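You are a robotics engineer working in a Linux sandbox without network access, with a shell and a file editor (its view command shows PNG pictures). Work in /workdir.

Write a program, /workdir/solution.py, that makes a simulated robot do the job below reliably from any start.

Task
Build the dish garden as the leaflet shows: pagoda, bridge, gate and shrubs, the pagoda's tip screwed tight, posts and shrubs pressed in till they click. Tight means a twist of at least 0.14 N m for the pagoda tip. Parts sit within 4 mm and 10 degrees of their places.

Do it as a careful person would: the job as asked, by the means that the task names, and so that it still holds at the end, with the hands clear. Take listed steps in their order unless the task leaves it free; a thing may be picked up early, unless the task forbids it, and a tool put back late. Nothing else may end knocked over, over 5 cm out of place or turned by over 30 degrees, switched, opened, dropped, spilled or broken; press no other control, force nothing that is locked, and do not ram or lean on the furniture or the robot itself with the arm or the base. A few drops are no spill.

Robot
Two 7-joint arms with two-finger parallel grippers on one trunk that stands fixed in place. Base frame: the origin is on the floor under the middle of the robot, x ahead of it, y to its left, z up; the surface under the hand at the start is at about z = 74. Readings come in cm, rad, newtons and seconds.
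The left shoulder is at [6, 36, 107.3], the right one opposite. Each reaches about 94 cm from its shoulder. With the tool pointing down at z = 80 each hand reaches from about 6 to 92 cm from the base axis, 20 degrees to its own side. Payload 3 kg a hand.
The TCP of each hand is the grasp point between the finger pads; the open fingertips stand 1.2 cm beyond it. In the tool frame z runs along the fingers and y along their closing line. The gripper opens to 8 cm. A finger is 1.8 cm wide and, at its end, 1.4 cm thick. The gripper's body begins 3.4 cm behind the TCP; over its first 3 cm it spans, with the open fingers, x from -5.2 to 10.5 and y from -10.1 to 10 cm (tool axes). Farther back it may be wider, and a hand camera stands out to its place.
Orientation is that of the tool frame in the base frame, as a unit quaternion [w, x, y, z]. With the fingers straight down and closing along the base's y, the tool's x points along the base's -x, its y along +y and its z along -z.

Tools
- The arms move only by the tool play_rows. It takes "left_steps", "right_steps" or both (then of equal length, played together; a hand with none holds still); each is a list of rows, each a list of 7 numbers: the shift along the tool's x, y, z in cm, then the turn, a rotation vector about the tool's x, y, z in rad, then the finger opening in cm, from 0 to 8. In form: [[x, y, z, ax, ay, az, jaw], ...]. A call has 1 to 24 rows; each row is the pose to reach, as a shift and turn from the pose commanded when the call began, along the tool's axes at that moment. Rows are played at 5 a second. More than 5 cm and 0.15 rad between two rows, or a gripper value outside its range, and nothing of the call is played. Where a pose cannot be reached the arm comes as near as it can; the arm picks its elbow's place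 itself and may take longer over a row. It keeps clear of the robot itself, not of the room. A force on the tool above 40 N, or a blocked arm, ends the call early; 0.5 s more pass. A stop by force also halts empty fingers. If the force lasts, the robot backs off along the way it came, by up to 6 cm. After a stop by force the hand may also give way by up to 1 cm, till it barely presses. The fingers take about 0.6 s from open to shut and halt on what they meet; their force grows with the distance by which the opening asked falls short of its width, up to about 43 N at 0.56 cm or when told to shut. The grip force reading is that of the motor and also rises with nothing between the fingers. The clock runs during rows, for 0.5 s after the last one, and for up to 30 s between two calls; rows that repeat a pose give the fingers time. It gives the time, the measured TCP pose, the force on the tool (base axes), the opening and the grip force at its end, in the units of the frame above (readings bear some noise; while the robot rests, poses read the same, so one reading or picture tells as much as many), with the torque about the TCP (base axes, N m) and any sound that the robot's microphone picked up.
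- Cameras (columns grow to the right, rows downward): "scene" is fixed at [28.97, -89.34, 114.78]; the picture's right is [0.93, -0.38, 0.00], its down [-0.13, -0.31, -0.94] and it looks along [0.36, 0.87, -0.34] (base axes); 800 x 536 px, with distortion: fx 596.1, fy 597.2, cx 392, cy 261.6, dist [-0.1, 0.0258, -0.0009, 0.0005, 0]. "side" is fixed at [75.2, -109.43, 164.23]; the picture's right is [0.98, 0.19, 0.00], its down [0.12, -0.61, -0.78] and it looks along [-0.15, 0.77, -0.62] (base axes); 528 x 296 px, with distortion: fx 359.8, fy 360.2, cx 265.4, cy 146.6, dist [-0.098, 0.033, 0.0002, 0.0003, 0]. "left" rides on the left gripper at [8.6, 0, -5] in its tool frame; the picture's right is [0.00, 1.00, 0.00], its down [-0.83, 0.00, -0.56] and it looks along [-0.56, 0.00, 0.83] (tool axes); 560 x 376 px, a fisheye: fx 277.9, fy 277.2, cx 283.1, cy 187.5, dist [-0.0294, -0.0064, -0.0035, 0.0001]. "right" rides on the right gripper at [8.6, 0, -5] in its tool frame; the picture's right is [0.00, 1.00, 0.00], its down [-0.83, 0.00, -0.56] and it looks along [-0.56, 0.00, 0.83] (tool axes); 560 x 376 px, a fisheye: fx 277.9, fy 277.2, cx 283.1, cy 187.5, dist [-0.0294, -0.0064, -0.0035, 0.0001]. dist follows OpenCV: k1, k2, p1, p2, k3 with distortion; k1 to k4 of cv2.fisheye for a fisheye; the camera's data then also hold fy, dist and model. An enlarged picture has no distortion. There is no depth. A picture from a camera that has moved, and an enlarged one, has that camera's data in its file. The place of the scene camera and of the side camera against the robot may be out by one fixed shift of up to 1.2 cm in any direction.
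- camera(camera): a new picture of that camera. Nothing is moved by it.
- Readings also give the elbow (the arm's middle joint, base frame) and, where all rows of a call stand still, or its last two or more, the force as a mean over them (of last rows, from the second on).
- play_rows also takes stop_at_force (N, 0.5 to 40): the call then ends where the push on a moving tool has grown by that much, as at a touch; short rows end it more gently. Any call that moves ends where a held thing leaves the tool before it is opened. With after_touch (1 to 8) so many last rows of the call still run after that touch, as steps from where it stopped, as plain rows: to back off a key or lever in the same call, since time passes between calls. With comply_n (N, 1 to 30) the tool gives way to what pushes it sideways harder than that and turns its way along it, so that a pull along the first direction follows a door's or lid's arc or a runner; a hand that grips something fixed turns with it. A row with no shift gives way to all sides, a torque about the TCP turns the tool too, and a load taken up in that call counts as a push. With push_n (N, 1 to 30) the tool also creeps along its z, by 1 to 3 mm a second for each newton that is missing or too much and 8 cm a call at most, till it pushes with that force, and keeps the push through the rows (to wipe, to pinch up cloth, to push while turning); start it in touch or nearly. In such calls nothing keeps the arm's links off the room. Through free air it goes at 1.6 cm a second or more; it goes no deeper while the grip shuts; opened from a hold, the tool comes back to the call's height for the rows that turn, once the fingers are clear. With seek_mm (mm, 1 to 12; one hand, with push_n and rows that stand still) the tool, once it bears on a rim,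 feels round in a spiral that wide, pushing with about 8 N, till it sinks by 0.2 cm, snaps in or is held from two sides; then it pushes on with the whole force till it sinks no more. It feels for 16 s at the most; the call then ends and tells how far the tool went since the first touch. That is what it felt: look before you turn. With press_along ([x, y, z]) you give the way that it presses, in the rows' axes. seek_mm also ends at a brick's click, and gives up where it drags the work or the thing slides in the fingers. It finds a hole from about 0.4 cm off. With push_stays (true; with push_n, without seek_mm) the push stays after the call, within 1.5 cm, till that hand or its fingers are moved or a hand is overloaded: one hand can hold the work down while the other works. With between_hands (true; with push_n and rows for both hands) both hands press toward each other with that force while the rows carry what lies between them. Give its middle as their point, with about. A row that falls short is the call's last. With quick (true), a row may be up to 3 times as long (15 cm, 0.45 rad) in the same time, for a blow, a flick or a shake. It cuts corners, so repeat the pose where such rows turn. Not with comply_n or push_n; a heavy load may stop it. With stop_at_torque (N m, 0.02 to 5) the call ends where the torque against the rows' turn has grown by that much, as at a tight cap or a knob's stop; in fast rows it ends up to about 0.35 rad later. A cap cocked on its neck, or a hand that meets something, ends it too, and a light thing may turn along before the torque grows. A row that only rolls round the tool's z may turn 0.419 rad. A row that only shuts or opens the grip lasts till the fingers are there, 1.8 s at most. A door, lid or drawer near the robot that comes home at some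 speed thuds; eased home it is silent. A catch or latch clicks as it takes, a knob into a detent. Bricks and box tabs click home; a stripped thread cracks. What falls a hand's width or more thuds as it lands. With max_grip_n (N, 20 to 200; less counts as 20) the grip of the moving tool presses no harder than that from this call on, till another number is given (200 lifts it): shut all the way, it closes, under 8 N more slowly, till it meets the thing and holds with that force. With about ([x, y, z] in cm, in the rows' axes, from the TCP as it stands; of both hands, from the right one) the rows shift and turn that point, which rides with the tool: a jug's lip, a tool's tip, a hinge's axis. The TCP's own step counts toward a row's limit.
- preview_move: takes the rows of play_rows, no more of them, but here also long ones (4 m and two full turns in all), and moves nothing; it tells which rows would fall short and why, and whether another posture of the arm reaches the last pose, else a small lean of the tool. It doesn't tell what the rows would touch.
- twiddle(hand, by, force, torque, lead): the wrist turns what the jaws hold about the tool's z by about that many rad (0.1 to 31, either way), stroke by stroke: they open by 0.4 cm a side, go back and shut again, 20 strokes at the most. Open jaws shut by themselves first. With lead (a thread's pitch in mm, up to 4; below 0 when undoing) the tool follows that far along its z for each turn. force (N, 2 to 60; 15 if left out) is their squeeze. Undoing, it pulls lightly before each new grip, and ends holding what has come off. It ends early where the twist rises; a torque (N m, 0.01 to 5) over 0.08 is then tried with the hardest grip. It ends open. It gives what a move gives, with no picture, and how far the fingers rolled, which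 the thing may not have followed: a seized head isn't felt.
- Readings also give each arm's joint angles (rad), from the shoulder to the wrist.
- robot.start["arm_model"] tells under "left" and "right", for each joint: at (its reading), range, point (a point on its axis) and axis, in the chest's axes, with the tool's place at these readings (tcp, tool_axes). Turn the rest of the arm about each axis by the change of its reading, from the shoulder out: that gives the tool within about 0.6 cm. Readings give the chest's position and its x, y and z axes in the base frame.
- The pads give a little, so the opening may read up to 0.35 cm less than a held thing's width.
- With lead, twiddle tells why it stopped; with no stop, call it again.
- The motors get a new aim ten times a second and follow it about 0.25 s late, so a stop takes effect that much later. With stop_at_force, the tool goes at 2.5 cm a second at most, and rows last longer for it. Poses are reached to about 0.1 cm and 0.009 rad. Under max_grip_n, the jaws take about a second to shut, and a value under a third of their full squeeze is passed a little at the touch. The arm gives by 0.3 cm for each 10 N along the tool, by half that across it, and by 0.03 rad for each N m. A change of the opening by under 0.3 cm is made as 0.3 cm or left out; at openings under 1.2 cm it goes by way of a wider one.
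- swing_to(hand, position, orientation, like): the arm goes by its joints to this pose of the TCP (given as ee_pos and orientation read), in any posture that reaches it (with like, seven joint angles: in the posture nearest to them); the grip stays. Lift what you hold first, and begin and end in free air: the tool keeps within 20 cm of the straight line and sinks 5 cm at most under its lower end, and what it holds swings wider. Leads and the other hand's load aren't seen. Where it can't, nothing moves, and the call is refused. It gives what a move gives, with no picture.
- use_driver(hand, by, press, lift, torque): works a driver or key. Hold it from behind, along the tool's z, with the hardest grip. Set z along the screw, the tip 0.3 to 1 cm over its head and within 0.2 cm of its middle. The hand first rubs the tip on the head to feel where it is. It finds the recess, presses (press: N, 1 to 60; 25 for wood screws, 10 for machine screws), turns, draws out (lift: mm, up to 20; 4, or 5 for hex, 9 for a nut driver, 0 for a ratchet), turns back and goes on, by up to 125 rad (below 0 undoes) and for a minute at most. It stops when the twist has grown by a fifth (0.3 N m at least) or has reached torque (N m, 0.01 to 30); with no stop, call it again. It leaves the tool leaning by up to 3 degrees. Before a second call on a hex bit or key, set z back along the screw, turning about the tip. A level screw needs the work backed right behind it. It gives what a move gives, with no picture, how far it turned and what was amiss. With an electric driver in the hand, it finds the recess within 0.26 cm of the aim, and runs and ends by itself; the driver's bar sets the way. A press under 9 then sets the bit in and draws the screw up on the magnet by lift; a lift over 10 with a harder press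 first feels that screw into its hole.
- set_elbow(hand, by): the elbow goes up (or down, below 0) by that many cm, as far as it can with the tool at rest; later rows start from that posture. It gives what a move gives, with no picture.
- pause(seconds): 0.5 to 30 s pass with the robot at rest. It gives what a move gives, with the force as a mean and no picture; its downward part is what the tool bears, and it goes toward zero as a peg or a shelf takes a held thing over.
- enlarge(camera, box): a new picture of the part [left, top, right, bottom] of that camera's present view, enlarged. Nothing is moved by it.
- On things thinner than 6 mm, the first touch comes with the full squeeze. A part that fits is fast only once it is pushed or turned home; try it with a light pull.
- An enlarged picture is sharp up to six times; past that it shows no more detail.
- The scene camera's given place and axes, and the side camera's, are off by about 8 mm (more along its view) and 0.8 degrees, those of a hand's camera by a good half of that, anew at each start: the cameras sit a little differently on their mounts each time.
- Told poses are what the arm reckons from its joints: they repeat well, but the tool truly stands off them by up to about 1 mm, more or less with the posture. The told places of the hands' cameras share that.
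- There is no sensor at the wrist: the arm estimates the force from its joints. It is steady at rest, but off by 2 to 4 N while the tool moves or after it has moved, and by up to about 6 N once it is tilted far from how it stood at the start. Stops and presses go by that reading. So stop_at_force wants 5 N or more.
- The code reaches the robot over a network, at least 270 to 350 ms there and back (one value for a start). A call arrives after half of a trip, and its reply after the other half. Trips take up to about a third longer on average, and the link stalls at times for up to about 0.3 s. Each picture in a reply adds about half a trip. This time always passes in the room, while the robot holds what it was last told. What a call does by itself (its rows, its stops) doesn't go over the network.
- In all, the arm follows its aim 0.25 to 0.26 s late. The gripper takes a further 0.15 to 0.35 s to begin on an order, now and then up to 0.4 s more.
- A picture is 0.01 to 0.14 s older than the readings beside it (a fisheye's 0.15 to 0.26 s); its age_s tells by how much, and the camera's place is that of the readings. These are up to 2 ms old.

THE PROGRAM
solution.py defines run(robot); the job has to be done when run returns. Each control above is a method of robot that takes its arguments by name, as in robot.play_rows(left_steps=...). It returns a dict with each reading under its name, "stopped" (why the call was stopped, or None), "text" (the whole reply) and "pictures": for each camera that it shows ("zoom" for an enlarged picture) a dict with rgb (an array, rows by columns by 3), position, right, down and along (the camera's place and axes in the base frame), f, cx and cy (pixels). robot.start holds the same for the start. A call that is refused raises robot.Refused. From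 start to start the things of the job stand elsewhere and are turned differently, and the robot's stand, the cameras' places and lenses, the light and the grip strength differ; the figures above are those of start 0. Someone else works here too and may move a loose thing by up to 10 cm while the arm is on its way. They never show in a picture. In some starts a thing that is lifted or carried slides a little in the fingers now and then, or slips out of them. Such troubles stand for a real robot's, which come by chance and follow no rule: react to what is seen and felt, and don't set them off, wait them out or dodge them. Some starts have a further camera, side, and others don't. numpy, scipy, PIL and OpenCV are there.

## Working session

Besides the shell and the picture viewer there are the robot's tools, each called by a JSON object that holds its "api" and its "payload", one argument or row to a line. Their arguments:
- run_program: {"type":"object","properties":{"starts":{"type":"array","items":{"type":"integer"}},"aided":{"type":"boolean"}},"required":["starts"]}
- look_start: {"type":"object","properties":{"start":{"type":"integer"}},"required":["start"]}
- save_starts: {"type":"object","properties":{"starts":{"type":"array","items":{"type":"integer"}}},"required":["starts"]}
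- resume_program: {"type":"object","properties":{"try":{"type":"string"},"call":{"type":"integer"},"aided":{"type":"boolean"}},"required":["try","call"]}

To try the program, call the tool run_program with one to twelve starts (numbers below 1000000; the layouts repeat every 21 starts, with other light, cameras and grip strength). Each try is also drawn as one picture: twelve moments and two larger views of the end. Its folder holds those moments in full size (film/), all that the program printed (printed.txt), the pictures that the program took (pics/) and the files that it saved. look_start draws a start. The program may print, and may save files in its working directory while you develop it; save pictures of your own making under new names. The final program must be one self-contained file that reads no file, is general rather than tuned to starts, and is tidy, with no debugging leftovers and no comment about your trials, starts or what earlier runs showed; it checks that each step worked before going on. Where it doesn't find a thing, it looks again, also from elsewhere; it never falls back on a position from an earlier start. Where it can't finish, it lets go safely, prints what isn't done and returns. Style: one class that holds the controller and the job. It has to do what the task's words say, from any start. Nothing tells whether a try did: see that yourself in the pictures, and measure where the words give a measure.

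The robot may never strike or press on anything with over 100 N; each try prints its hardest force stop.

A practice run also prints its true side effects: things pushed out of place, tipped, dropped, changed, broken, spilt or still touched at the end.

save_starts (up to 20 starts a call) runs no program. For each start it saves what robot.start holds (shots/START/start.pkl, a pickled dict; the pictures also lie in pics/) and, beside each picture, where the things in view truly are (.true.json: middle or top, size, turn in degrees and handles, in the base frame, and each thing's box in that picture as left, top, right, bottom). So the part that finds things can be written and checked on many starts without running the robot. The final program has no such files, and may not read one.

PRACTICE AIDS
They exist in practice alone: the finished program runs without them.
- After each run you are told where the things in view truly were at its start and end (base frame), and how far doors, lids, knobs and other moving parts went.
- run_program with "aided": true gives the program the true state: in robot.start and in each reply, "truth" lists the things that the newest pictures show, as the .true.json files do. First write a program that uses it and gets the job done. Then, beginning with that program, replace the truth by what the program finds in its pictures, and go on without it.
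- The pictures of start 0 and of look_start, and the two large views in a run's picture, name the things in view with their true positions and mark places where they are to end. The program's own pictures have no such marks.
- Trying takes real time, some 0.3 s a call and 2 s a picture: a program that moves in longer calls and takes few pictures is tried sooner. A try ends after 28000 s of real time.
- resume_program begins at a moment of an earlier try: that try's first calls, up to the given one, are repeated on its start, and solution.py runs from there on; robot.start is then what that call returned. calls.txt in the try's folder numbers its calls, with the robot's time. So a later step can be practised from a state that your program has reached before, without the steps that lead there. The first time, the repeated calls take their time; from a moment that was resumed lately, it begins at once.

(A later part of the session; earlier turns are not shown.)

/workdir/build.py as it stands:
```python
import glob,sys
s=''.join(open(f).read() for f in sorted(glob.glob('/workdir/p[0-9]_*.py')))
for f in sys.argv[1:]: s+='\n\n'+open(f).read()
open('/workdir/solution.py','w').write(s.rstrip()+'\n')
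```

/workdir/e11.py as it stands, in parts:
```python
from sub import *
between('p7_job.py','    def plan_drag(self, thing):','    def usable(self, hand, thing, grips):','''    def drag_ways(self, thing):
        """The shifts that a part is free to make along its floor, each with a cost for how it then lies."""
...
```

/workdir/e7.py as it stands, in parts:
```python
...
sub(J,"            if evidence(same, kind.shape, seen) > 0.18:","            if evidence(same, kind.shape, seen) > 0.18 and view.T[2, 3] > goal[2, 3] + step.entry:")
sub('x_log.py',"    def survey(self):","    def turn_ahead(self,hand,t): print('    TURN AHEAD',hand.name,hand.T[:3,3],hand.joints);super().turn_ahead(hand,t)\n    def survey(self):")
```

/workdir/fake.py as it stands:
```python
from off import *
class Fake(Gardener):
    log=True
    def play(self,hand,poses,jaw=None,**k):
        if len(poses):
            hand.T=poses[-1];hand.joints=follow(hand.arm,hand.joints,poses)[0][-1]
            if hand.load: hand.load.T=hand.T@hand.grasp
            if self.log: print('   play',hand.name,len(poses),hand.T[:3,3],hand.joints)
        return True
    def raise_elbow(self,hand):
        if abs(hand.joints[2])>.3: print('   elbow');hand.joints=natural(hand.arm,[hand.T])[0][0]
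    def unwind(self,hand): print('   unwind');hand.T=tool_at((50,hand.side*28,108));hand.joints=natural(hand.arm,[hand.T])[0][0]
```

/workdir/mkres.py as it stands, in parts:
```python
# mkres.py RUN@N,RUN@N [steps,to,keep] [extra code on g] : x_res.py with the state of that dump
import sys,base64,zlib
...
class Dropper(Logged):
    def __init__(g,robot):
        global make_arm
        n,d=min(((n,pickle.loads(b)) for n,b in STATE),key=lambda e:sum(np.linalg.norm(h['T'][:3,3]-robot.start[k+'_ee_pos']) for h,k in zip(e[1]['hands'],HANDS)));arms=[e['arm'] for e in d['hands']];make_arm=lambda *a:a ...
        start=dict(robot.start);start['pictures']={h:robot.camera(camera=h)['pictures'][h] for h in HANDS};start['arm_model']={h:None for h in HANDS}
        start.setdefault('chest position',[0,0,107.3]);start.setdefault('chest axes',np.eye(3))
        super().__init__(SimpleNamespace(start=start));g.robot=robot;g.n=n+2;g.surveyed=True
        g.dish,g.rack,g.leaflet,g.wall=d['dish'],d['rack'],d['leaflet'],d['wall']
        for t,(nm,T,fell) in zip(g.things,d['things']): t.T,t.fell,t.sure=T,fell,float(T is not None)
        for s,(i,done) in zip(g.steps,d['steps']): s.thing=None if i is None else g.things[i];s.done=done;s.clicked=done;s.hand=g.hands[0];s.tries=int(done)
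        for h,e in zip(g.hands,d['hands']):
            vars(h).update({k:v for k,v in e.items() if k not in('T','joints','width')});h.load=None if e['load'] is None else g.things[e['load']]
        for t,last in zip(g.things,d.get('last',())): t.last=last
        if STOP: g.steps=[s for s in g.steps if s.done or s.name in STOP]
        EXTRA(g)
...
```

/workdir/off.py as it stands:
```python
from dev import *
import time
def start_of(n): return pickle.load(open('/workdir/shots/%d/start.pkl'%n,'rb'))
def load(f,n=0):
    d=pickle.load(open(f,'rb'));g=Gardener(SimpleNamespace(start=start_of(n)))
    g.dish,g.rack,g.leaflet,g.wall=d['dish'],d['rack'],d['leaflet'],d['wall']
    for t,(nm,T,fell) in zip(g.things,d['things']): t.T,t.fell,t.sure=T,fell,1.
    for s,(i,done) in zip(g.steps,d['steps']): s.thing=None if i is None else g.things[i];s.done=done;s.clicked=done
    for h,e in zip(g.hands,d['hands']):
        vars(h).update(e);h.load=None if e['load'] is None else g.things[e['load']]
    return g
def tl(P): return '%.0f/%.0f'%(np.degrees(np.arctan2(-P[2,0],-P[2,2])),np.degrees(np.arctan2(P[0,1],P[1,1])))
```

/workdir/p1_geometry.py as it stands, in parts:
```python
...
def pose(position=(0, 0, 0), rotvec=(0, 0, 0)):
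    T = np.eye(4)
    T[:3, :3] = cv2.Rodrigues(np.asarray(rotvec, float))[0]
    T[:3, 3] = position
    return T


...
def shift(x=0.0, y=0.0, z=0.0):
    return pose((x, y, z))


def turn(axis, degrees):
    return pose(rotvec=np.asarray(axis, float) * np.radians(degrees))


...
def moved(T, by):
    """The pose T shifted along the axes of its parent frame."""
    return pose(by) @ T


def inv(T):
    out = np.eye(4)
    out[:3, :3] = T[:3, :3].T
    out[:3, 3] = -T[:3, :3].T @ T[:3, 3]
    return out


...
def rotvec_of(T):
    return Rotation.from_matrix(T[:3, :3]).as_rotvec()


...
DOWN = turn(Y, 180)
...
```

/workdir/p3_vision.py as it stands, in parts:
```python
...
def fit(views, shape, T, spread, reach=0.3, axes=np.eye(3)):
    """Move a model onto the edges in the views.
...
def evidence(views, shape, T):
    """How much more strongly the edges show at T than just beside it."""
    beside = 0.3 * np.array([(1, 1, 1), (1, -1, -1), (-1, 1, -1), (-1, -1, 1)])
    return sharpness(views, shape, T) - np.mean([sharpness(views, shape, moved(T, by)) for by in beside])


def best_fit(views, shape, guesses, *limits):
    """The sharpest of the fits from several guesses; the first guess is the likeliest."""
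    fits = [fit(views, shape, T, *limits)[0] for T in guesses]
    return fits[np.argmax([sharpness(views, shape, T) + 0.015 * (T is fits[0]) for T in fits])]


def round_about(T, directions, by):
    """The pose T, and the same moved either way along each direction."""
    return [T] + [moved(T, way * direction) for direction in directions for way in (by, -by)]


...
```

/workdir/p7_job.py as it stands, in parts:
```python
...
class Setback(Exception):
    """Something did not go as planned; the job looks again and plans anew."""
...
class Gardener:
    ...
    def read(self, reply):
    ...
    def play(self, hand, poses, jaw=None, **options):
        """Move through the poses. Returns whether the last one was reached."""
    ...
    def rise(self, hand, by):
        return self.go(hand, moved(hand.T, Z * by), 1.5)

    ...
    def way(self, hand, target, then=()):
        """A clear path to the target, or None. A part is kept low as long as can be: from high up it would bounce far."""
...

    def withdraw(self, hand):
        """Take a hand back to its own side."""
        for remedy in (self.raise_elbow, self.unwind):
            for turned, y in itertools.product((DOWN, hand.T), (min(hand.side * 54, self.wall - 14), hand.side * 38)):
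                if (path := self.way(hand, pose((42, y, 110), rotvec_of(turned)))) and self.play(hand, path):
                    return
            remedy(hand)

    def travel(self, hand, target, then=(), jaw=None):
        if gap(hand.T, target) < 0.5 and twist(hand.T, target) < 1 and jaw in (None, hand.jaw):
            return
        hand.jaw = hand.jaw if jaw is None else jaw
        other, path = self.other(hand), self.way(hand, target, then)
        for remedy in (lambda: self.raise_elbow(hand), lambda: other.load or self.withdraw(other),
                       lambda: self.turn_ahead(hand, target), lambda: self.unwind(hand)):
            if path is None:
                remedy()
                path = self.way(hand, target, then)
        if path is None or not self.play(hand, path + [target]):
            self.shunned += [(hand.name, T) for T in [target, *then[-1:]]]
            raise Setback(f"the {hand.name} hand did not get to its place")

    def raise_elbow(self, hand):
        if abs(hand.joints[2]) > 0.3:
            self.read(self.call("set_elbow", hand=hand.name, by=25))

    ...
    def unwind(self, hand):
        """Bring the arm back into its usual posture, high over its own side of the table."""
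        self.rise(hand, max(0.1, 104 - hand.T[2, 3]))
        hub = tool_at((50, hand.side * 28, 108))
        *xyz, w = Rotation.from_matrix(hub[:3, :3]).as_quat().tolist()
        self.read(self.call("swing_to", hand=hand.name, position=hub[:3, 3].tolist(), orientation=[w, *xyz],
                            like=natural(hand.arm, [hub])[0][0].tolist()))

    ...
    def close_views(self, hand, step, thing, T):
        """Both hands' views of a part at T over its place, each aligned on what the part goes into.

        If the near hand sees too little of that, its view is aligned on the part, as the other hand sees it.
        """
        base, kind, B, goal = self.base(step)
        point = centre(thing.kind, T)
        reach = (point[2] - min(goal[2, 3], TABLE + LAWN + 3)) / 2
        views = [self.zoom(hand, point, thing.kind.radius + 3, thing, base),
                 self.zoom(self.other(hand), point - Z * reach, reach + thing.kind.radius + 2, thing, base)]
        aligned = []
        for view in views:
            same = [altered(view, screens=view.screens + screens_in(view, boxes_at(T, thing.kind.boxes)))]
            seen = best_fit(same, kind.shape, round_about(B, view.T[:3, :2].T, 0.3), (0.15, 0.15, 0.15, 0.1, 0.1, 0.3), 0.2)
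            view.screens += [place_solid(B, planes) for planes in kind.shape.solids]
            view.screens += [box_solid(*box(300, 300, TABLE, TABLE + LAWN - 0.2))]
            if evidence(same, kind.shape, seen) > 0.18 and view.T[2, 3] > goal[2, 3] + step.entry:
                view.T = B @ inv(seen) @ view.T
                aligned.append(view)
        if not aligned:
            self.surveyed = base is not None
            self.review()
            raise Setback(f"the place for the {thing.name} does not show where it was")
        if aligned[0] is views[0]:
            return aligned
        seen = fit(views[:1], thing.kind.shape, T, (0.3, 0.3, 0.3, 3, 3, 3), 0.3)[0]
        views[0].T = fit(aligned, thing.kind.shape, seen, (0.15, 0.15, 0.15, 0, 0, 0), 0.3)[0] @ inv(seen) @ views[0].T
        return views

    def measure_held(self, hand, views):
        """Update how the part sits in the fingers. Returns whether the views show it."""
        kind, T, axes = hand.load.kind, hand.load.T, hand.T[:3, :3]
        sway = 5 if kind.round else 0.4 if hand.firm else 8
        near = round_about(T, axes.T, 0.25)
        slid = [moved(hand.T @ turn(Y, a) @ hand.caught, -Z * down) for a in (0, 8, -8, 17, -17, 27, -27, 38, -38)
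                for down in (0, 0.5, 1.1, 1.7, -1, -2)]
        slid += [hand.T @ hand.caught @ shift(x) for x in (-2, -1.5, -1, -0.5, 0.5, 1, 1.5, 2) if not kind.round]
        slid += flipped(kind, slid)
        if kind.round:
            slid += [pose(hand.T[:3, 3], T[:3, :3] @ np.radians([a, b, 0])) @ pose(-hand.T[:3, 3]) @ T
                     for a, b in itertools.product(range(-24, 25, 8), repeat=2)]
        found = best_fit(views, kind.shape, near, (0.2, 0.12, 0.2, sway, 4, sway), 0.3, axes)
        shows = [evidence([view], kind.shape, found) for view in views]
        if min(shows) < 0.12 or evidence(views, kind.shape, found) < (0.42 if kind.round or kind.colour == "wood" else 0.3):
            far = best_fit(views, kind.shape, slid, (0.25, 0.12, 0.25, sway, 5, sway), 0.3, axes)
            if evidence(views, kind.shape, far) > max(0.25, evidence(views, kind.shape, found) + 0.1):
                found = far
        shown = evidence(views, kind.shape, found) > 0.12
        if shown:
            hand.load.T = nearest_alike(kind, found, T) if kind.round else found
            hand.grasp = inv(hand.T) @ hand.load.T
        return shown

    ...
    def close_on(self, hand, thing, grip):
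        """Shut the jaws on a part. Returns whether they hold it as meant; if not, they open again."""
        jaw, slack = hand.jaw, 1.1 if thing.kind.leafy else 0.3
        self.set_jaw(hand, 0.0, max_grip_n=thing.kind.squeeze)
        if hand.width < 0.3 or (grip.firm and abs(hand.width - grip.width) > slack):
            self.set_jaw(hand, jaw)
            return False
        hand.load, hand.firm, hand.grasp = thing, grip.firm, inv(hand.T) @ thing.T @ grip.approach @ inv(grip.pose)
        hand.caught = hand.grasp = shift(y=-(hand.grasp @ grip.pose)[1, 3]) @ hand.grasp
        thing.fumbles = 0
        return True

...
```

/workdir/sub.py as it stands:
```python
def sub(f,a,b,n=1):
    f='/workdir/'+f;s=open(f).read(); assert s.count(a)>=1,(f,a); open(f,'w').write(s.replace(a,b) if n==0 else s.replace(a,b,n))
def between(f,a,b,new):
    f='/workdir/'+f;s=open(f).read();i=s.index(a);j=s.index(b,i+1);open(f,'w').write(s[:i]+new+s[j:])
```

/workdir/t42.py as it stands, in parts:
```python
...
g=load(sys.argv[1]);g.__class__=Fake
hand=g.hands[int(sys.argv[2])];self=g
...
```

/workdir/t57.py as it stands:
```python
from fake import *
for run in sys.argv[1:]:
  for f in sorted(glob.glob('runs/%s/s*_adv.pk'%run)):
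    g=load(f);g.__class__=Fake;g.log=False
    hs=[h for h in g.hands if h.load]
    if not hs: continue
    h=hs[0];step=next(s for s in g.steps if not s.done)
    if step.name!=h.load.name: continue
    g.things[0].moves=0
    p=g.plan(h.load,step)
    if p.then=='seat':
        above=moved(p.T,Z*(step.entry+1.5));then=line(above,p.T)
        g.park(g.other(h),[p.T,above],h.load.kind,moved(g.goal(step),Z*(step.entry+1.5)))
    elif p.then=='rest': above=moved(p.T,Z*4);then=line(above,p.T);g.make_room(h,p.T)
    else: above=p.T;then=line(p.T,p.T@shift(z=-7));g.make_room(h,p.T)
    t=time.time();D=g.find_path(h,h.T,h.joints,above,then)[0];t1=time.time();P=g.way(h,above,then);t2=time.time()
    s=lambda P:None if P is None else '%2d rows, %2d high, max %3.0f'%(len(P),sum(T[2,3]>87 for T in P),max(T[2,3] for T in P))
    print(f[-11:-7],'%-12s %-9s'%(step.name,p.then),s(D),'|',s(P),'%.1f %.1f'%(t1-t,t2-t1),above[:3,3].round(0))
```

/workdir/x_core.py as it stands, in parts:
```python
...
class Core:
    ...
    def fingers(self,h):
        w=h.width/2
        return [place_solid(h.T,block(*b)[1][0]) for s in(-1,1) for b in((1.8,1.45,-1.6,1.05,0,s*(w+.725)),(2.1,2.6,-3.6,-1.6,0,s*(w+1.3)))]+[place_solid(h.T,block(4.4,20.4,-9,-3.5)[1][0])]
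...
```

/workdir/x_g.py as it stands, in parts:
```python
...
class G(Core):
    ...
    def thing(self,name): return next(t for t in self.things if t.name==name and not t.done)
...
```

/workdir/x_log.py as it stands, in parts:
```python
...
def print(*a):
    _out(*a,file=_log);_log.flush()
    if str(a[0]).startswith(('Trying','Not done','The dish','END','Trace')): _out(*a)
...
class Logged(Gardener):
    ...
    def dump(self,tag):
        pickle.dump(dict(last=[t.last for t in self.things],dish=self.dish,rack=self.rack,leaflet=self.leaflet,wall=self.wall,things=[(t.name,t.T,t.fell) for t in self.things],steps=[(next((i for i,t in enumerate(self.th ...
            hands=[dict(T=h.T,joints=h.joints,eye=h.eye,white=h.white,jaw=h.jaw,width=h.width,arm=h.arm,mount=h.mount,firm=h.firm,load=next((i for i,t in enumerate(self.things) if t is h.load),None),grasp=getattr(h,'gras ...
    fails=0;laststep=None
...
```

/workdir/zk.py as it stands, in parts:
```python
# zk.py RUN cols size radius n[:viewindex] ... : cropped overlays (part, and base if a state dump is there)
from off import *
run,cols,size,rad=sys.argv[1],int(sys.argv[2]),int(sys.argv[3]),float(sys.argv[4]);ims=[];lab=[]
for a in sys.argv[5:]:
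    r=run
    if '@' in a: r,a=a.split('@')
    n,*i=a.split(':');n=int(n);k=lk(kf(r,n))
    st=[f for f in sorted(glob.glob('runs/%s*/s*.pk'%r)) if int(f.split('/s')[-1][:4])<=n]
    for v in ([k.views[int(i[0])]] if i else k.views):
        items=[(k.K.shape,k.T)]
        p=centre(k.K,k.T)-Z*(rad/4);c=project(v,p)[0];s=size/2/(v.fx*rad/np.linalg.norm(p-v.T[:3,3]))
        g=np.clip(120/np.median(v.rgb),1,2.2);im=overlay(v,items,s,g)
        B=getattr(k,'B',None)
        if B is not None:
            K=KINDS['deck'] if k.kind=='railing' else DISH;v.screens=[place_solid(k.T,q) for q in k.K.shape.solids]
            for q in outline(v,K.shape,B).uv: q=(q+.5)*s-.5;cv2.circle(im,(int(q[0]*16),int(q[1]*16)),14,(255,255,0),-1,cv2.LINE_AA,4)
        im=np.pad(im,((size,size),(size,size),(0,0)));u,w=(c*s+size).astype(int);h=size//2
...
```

```bash
cd /workdir && cat > t59.py <<'E'
from fake import *
run='051_start154'
for n in (285,290,299,346,352,358,376,379):
    k=lk(kf(run,n));v=k.views[0];M=inv(k.tool)@v.T
    ev=[evidence([v],k.K.shape,moved(k.T,k.tool[:3,1]*(y-(inv(k.tool)@k.T)[1,3]))) for y in np.arange(-.4,.45,.1)]
    print(n,M[:3,3],np.degrees(rotvec_of(M)),(inv(k.tool)@k.T)[:3,3],np.round(ev,2),tl(k.tool))
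E
python3 t59.py; python3 zk.py 051_start154 4 400 6 285 346:0 352:0 376
```

```text
285 [ 8.814  0.171 -4.282] [-26.847 -27.068  86.6  ] [-1.434  0.135  3.004] [ 0.21  0.22 -0.26 -0.33 -0.12  0.53  0.38 -0.21 -0.26] -0/-90
290 [ 8.951 -0.129 -4.233] [-26.746 -26.956  86.537] [-1.512  0.341  3.29 ] [-0.49 -0.17  0.44  0.53 -0.24 -0.48 -0.3   0.46  0.38] 1/92
299 [ 8.945 -0.063 -4.268] [-26.645 -27.069  86.691] [-1.507  0.384  3.296] [-0.44 -0.24  0.13  0.64 -0.08 -0.3  -0.22  0.23  0.18] 1/92
346 [ 8.833  0.106 -4.356] [-26.836 -26.717  86.202] [-1.53   0.608  2.903] [ 0.22  0.26 -0.27 -0.41 -0.17  0.53  0.49 -0.15 -0.43] 1/-88
352 [ 9.     0.204 -4.241] [-26.756 -26.974  86.472] [-1.761  0.18   3.007] [ 0.37  0.48 -0.04 -0.59 -0.38  0.28  0.69  0.07 -0.39] -1/-88
358 [ 8.553  0.187 -4.409] [-26.753 -26.958  86.733] [-1.795  0.144  3.031] [ 0.25  0.21 -0.27 -0.41 -0.17  0.54  0.45 -0.26 -0.46] -3/-88
376 [ 8.791 -0.02  -4.311] [-26.576 -26.955  86.686] [-0.559 -0.093  3.421] [-0.29 -0.18 -0.05  0.63  0.05 -0.11 -0.38 -0.04  0.33] 15/90
379 [ 8.759 -0.025 -4.351] [-26.581 -27.092  86.601] [-0.928 -0.09   3.488] [-0.35 -0.27  0.07  0.61  0.11 -0.24 -0.31 -0.02  0.33] 16/92
```

View /workdir/v/a.png

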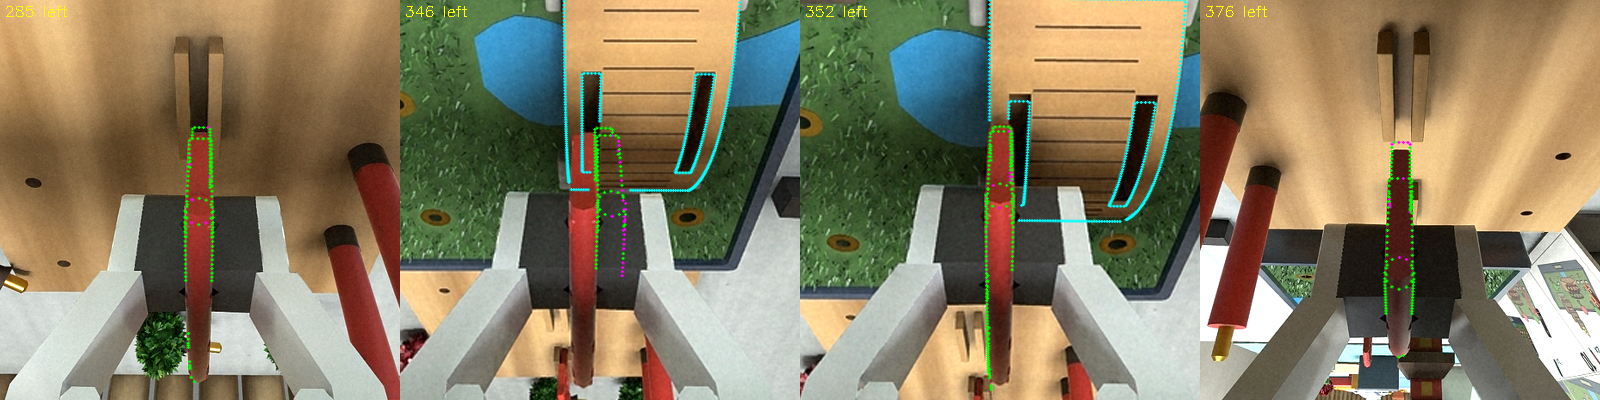

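```bash
cd /workdir && cat > t60.py <<'E'
from fake import *
run='051_start154'
R=[]
for f in sorted(glob.glob('runs/%s/k*_held.pk'%run)):
    k=pickle.load(open(f,'rb'));v=k['views'][0];M=inv(k['tool'])@v['told']
    if abs(M[0,3]-8.6)<2 and v['name']=='left': print(f[-12:-8],k['kind'],M[:3,3],(inv(k['tool'])@v['T'])[:3,3],tl(k['tool']))
E
python3 t60.py | head -24; grep -A22 "^#28[45] " runs/051_start154/text.txt | grep -E "^#|left_ee_pos|^t" | cut -c1-200;  grep -A22 "^#2\(88\|89\) " runs/051_start154/text.txt | grep -E "^#|left_ee_pos|^t" | cut -c1-200
```

```text
0263 deck [ 8.647 -0.113 -4.91 ] [ 8.807 -0.059 -4.287] 0/67
0266 deck [ 8.602 -0.127 -4.909] [ 8.767 -0.074 -4.275] 0/91
0285 railing [ 8.655  0.117 -4.906] [ 8.814  0.171 -4.282] -0/-90
0290 railing [ 8.607 -0.17  -4.934] [ 8.951 -0.129 -4.233] 1/92
0299 railing [ 8.623 -0.115 -4.956] [ 8.945 -0.063 -4.268] 1/92
0308 railing [ 8.623 -0.127 -4.956] [ 8.963 -0.103 -4.255] 1/92
0317 railing [ 8.594 -0.127 -4.919] [ 8.919 -0.074 -4.238] 0/92
0325 railing [ 8.592 -0.154 -4.935] [ 8.933 -0.096 -4.224] 1/92
0334 railing [ 8.592 -0.093 -4.947] [ 8.934 -0.042 -4.244] 0/92
0346 railing [ 8.642  0.047 -5.018] [ 8.833  0.106 -4.356] 1/-88
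0352 railing [ 8.669  0.136 -4.937] [ 9.     0.204 -4.241] -1/-88
0358 railing [ 8.619  0.124 -4.938] [ 8.553  0.187 -4.409] -3/-88
0376 railing [ 8.629 -0.074 -4.934] [ 8.791 -0.02  -4.311] 15/90
0379 railing [ 8.635 -0.088 -4.959] [ 8.759 -0.025 -4.351] 16/92
0396 red shrub [ 8.495  0.039 -4.973] [ 8.655  0.094 -4.35 ] -14/179
0411 red shrub [ 8.597  0.05  -4.913] [ 8.758  0.105 -4.29 ] -53/-32
0415 red shrub [ 8.658 -0.13  -4.96 ] [ 8.74  -0.084 -4.317] 37/92
0435 green shrub [ 8.658 -0.051 -4.911] [ 8.82   0.003 -4.288] -15/14
0447 green shrub [ 8.616 -0.08  -4.873] [ 8.776 -0.027 -4.249] -53/29
0450 green shrub [ 8.715 -0.136 -4.981] [ 8.8   -0.086 -4.347] 38/76
0472 green shrub [ 8.505  0.051 -4.897] [ 8.664  0.105 -4.274] 0/-176
0486 green shrub [ 8.437 -0.11  -5.044] [ 8.598 -0.056 -4.421] -53/116
0490 green shrub [ 8.815  0.041 -5.042] [ 8.936  0.144 -4.385] 38/-29
0496 green shrub [ 8.777  0.071 -5.059] [ 8.918  0.149 -4.4  ] 37/-29
#284 play_rows {}
t: 790.9
left_ee_pos: [74.4, 25.32, 83.17]
#285 enlarge {'camera': 'left', 'box': [158, 128, 404, 375]}
#286 play_rows {}
t: 795.3
left_ee_pos: [74.43, 25.36, 83.19]
#288 play_rows {}
t: 803.3
left_ee_pos: [71.36, 7.12, 84.14]
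#289 enlarge {'camera': 'left', 'box': [109, 25, 459, 375]}
#290 enlarge {'camera': 'right', 'box': [232, 141, 327, 237]}
#291 play_rows {'stop_at_force': 14}
t: 807.8
left_ee_pos: [71.1, 7.15, 83.44]
```

```bash
cd /workdir && cat > t61.py <<'E'
from fake import *
# compare old guess and camera-relative guess on consecutive held dumps
for run in sys.argv[1:]:
    fs=sorted(glob.glob('runs/%s/k*_held.pk'%run));prev=None
    for f in fs:
        k=lk(f);own=min(k.views,key=lambda v:np.linalg.norm((inv(k.tool)@v.T)[:3,3]-[8.6,0,-4.5]))
        if prev and prev[0]==k.kind and prev[1]==own.name and len(k.views)>1 and k.kind in('railing','lintel','post','deck'):
            G=own.T@prev[2];axes=k.tool[:3,:3];K=k.K;sw=5 if K.round else .4;out=[]
            for dirs in (axes.T[[0,2]],axes.T):
                T=best_fit(k.views,K.shape,round_about(G,dirs,.25),(0.2, 0.12, 0.2, sw, 4, sw), 0.3, axes)
                out.append('%s %s'%(['%.2f'%evidence([v],K.shape,T) for v in k.views],(T-k.T)[:3,3]@axes))
            print(run[-3:],f[-12:-8],k.kind[:5],['%.2f'%evidence([v],K.shape,k.T) for v in k.views],'old guess',(k.T0-k.T)[:3,3]@axes,'new',(G-k.T)[:3,3]@axes,*out if out[0]!=out[1] else out[:1])
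            prev=(k.kind,own.name,inv(own.T)@T)
        else: prev=(k.kind,own.name,inv(own.T)@k.T)
E
python3 - <<'E' 
import subprocess,re
o=subprocess.run('python3 t61.py 051_start154 051_start147 051_start150',shell=True,capture_output=True,text=True,cwd='/workdir')
print(re.sub(r'(\d\.\d\d)\d',r'\1',o.stdout).replace("'",'').replace('0.','.').replace('  ',' '),o.stderr[-500:])
E
```

```text
154 0266 deck [.55, .64] old guess [-.00 .01 -.00] new [-.04 .00 .01] [.55, .65] [-. -. .]
154 0290 raili [.47, .41] old guess [ .07 -.20 -.28] new [ .23 -.49 -.21] [.60, .39] [-.18 -.46 -.18]
154 0299 raili [.22, .41] old guess [-.00 -.04 -.00] new [-.19 -.48 -.22] [.55, .41] [-.18 -.47 -.21]
154 0308 raili [.27, .39] old guess [-.00 .00 .01] new [-.18 -.47 -.19 ] [.56, .38] [-.18 -.46 -.20]
154 0317 raili [.26, .39] old guess [ .02 -.01 .00] new [-.20 -.47 -.19] [.53, .38] [-.18 -.47 -.21]
154 0325 raili [.25, .39] old guess [-.01 .01 -.02] new [-.18 -.47 -.23 ] [.57, .40] [-.19 -.46 -.21]
154 0334 raili [.20, .37] old guess [ .01 -.02 .00] new [-.16 -.47 -.21] [.56, .36] [-.18 -.47 -.21]
154 0346 raili [.33, .30] old guess [ .00 -.20 .39] new [-.26 -.38 .08] [.68, .32] [-.18 -.40 .14]
154 0352 raili [.66, .32] old guess [ .23 .42 -.10] new [.19 .04 .13] [.67, .29] [ .07 .05 -.06]
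154 0358 raili [.67, .26] old guess [ .03 .03 -.02] new [-.33 .04 -.25] [.67, .24] [ .10 .03 -.12]
154 0379 raili [.62, .30] old guess [ .36 -.00 -.06] new [ .32 -.01 -.12] [.62, .31] [ .00 -.00 -.00]
154 0520 post [.47, .63] old guess [-.12  .22 .06 ] new [-.04 -.02 .02] [.47, .62] [-.00 -.00 .00]
154 0540 post [.50, .71] old guess [-.18 -.18 .03] new [-.00 .04 .01] [.49, .72] [-.00 .00 .00]
154 0568 linte [.60, .62] old guess [-.10 -.02 .04] new [-.06 .00 .03] [.61, .61] [-.   .00 .  ]
147 0263 deck [.57, .48] old guess [-.07 -.08 .00] new [-.04 .00 .02] [.57, .47] [ .   .00 -.00]
147 0286 raili [.59, .41] old guess [ .30 .06 -.08] new [-.04 .01 -.16] [.60, .40] [-.00 .00 -.  ]
147 0289 raili [.59, .32] old guess [ .04  .03 -.06] new [.18 .00 .02] [.58, .33] [-.00 .00 .00]
147 0306 raili [.66, .36] old guess [ .26 .03 -.15] new [ .25 -.02 -.12] [.65, .36] [ .  -.00 -.01]
147 0443 post [.50, .69] old guess [-.02 .06  .00] new [-.07  .00 .04] [.50, .69] [ .00 -.00 .  ]
147 0463 post [.48, .65] old guess [-.19 .04 .02] new [-.06 -.00 .06] [.48, .66] [-.00 .00 -.00]
147 0490 linte [.63, .71] old guess [-.22 .08  .03] new [-.09 .00 .05] [.63, .70] [ .00 -.00 -.  ]
150 0287 deck [.56, .51] old guess [-.02 .02 .00] new [-.02 .00 .02] [.57, .51] [-.00 .00 .00]
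150 0308 raili [.55, .47] old guess [ .20 .02 -.08 ] new [ .15 -.03 -.10] [.54, .47] [-.   .00 -.00]
150 0327 raili [.36, .49] old guess [.21 .05 .02] new [ .08 .03 -.00] [.35, .49] [-.00 .00 .00]
150 0450 post [.54, .56] old guess [-.07 .06 .04] new [-.05 .01 .02] [.54, .56] [-.00 -.00 -.00]
150 0472 post [.45, .61] old guess [-.01  .00 .07] new [-.02 .00 .00] [.45, .61] [.00 .00 .00]
150 0500 linte [.62, .52] old guess [-.14 -.00 .05] new [-.10 -.01 .08] [.61, .53] [ .00 -.00 .00]
 
```

```bash
cd /workdir && python3 - <<'E'
from sub import *
between('p7_job.py','    def withdraw(self, hand):','    def travel(','''    def go_back(self, hand):
        """Take a hand back to its own side, if there is a way. Returns whether it went."""
        sides = min(hand.side * 54, self.wall - 14), hand.side * 38
        paths = (self.way(hand, pose((42, y, 110), rotvec_of(turned))) for turned in (DOWN, hand.T) for y in sides)
        return any(path and self.play(hand, path) for path in paths)

    def withdraw(self, hand):
        other = self.other(hand)
        for remedy in (lambda: self.raise_elbow(hand), lambda: other.load or self.go_back(other), lambda: self.unwind(hand)):
            if self.go_back(hand):
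                return
            remedy()

''')
sub('p7_job.py','''        self.rise(hand, max(0.1, 104 - hand.T[2, 3]))
''','''        self.rise(hand, max(0.1, 104 - hand.T[2, 3]))
        if hand.T[2, 3] < 92:
            raise Setback(f"the {hand.name} hand can't rise")
''')
sub('p7_job.py','''        seen = fit(views[:1], thing.kind.shape, T, (0.3, 0.3, 0.3, 3, 3, 3), 0.3)[0]
''','''        guess = self.tool_in(hand, views) @ hand.pictured if hand.load is thing else T
        seen = fit(views[:1], thing.kind.shape, guess, (0.3, 0.3, 0.3, 3, 3, 3), 0.3)[0]
''')
between('p7_job.py','    def measure_held(self, hand, views):','        slid += flipped','''    def tool_in(self, hand, views):
        """The tool's pose as the hand's own view has it; that differs by some millimetres from the pose that is read."""
        return next(view.T for view in views if view.name == hand.name) @ inv(hand.mount @ hand.eye)

    def measure_held(self, hand, views):
        """Update how the part sits in the fingers. Returns whether the views show it."""
        kind, tool = hand.load.kind, self.tool_in(hand, views)
        T, axes = tool @ hand.pictured, tool[:3, :3]
        sway = 5 if kind.round else 0.4 if hand.firm else 8
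        near = round_about(T, axes.T[::2], 0.25)
        slid = [moved(tool @ turn(Y, a) @ hand.caught, -Z * down) for a in (0, 8, -8, 17, -17, 27, -27, 38, -38)
                for down in (0, 0.5, 1.1, 1.7, -1, -2)]
        slid += [tool @ hand.caught @ shift(x) for x in (-2, -1.5, -1, -0.5, 0.5, 1, 1.5, 2) if not kind.round]
''')
sub('p7_job.py','''            slid += [pose(hand.T[:3, 3], T[:3, :3] @ np.radians([a, b, 0])) @ pose(-hand.T[:3, 3]) @ T''','''            slid += [pose(tool[:3, 3], T[:3, :3] @ np.radians([a, b, 0])) @ pose(-tool[:3, 3]) @ T''')
sub('p7_job.py','''            hand.grasp = inv(hand.T) @ hand.load.T
        return shown''','''            hand.grasp, hand.pictured = inv(hand.T) @ hand.load.T, inv(tool) @ hand.load.T
        return shown''')
sub('p7_job.py','''        hand.caught = hand.grasp = shift(''','''        hand.caught = hand.pictured = hand.grasp = shift(''')
sub('x_log.py',"caught=getattr(h,'caught',None))","caught=getattr(h,'caught',None),pictured=getattr(h,'pictured',None))")
E
grep -n "hand.eye = eye" -B3 -A2 p7_job.py; grep -n "def make_view" -A12 p3_vision.py; cat x_drop.py
```

```text
421-        dish, eyes = calibrate(*zip(*clear), DISH.shape, self.dish)
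422-        self.move_dish(dish)
423-        for hand, eye in zip(self.hands, eyes):
424:            hand.eye = eye
425-
426-    def confirm(self, hand, thing):
229:def make_view(picture, correction=np.eye(4), white=None, name=None):
230-    T = frame(picture["position"], [picture[k] for k in ("right", "down", "along")])
231-    rgb = np.asarray(picture["rgb"])
232-    return SimpleNamespace(T=T @ correction, told=T, rgb=rgb, screens=[], white=white, name=name,
233-                           smooth=cv2.GaussianBlur(rgb.astype(np.float32), (0, 0), 0.9),
234-                           fx=picture["f"], fy=picture.get("fy", picture["f"]),
235-                           cx=picture["cx"] - 0.3, cy=picture["cy"] - 0.3,
236-                           lens=picture.get("model", "pinhole"), dist=picture.get("dist"))
237-
238-
class Dropper(Logged):
    """Drops each listed part once, somewhere on its way to the seat."""
    todo=None
    def seat(self,hand,step,P):
        if self.todo is None:
            self.rng=np.random.default_rng(int(abs(self.robot.start['left_ee_pos'][0])*1000)+SEED)
            self.todo=[s for s in self.steps if self.rng.random()<CHANCE.get(s.name,.3)]
        if any(s is step for s in self.todo):
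            self.todo=[s for s in self.todo if s is not step]
            above=moved(P,Z*(step.entry+1.5));path=self.way(hand,above,line(above,P))
            if path:
                self.play(hand,path[:int(len(path)*self.rng.uniform(0,.97)**1.5)])
                print('  DROP #%d'%self.n,step.name,centre(hand.load.kind,hand.load.T));hand.jaw=min(8,hand.width+1.5)
                self.set_jaw(hand,hand.jaw);self.set_jaw(hand,0.0);self.play(hand,[hand.T]*8)
        super().seat(hand,step,P)
SEED=1;CHANCE={'railing':.6,'post':.4,'lintel':.7,'deck':.6}
```

```bash
cd /workdir && python3 - <<'E'
from sub import *
sub('mkres.py',"h.load=None if e['load'] is None else g.things[e['load']]","h.load=None if e['load'] is None else g.things[e['load']];h.pictured=h.grasp if e.get('pictured') is None else e['pictured']")
sub('x_drop.py','SEED=1','SEED=2')
E
python3 t57.py 051_start150 | tail -8 && python3 build.py x_log.py x_drop.py && cp p[0-9]_*.py x_log.py old/c11/
```

```text
0346 red shrub    rest      39 rows, 34 high, max 101 | 48 rows, 19 high, max  97 0.7 1.5 [ 48. -21.  80.]
0362 red shrub    seat      64 rows, 60 high, max 104 | 65 rows, 58 high, max 102 1.6 5.2 [62. -5. 83.]
0387 green shrub  seat      None | 66 rows, 58 high, max 104 1.0 4.9 [70. -5. 83.]
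0410 green shrub  rest      50 rows, 45 high, max  90 | 51 rows, 43 high, max  89 0.8 2.0 [50. 41. 80.]
0427 green shrub  seat      17 rows,  0 high, max  86 | 17 rows,  0 high, max  86 0.2 0.2 [49.  7. 83.]
0447 post         seat      11 rows,  9 high, max  88 | 12 rows,  0 high, max  87 0.1 0.3 [70.  1. 85.]
0469 post         seat      11 rows,  9 high, max  88 | 13 rows,  3 high, max  88 0.1 0.3 [70.  7. 85.]
0497 lintel       seat      15 rows, 13 high, max  91 | 17 rows,  5 high, max  91 0.2 0.4 [70.  4. 88.]
```

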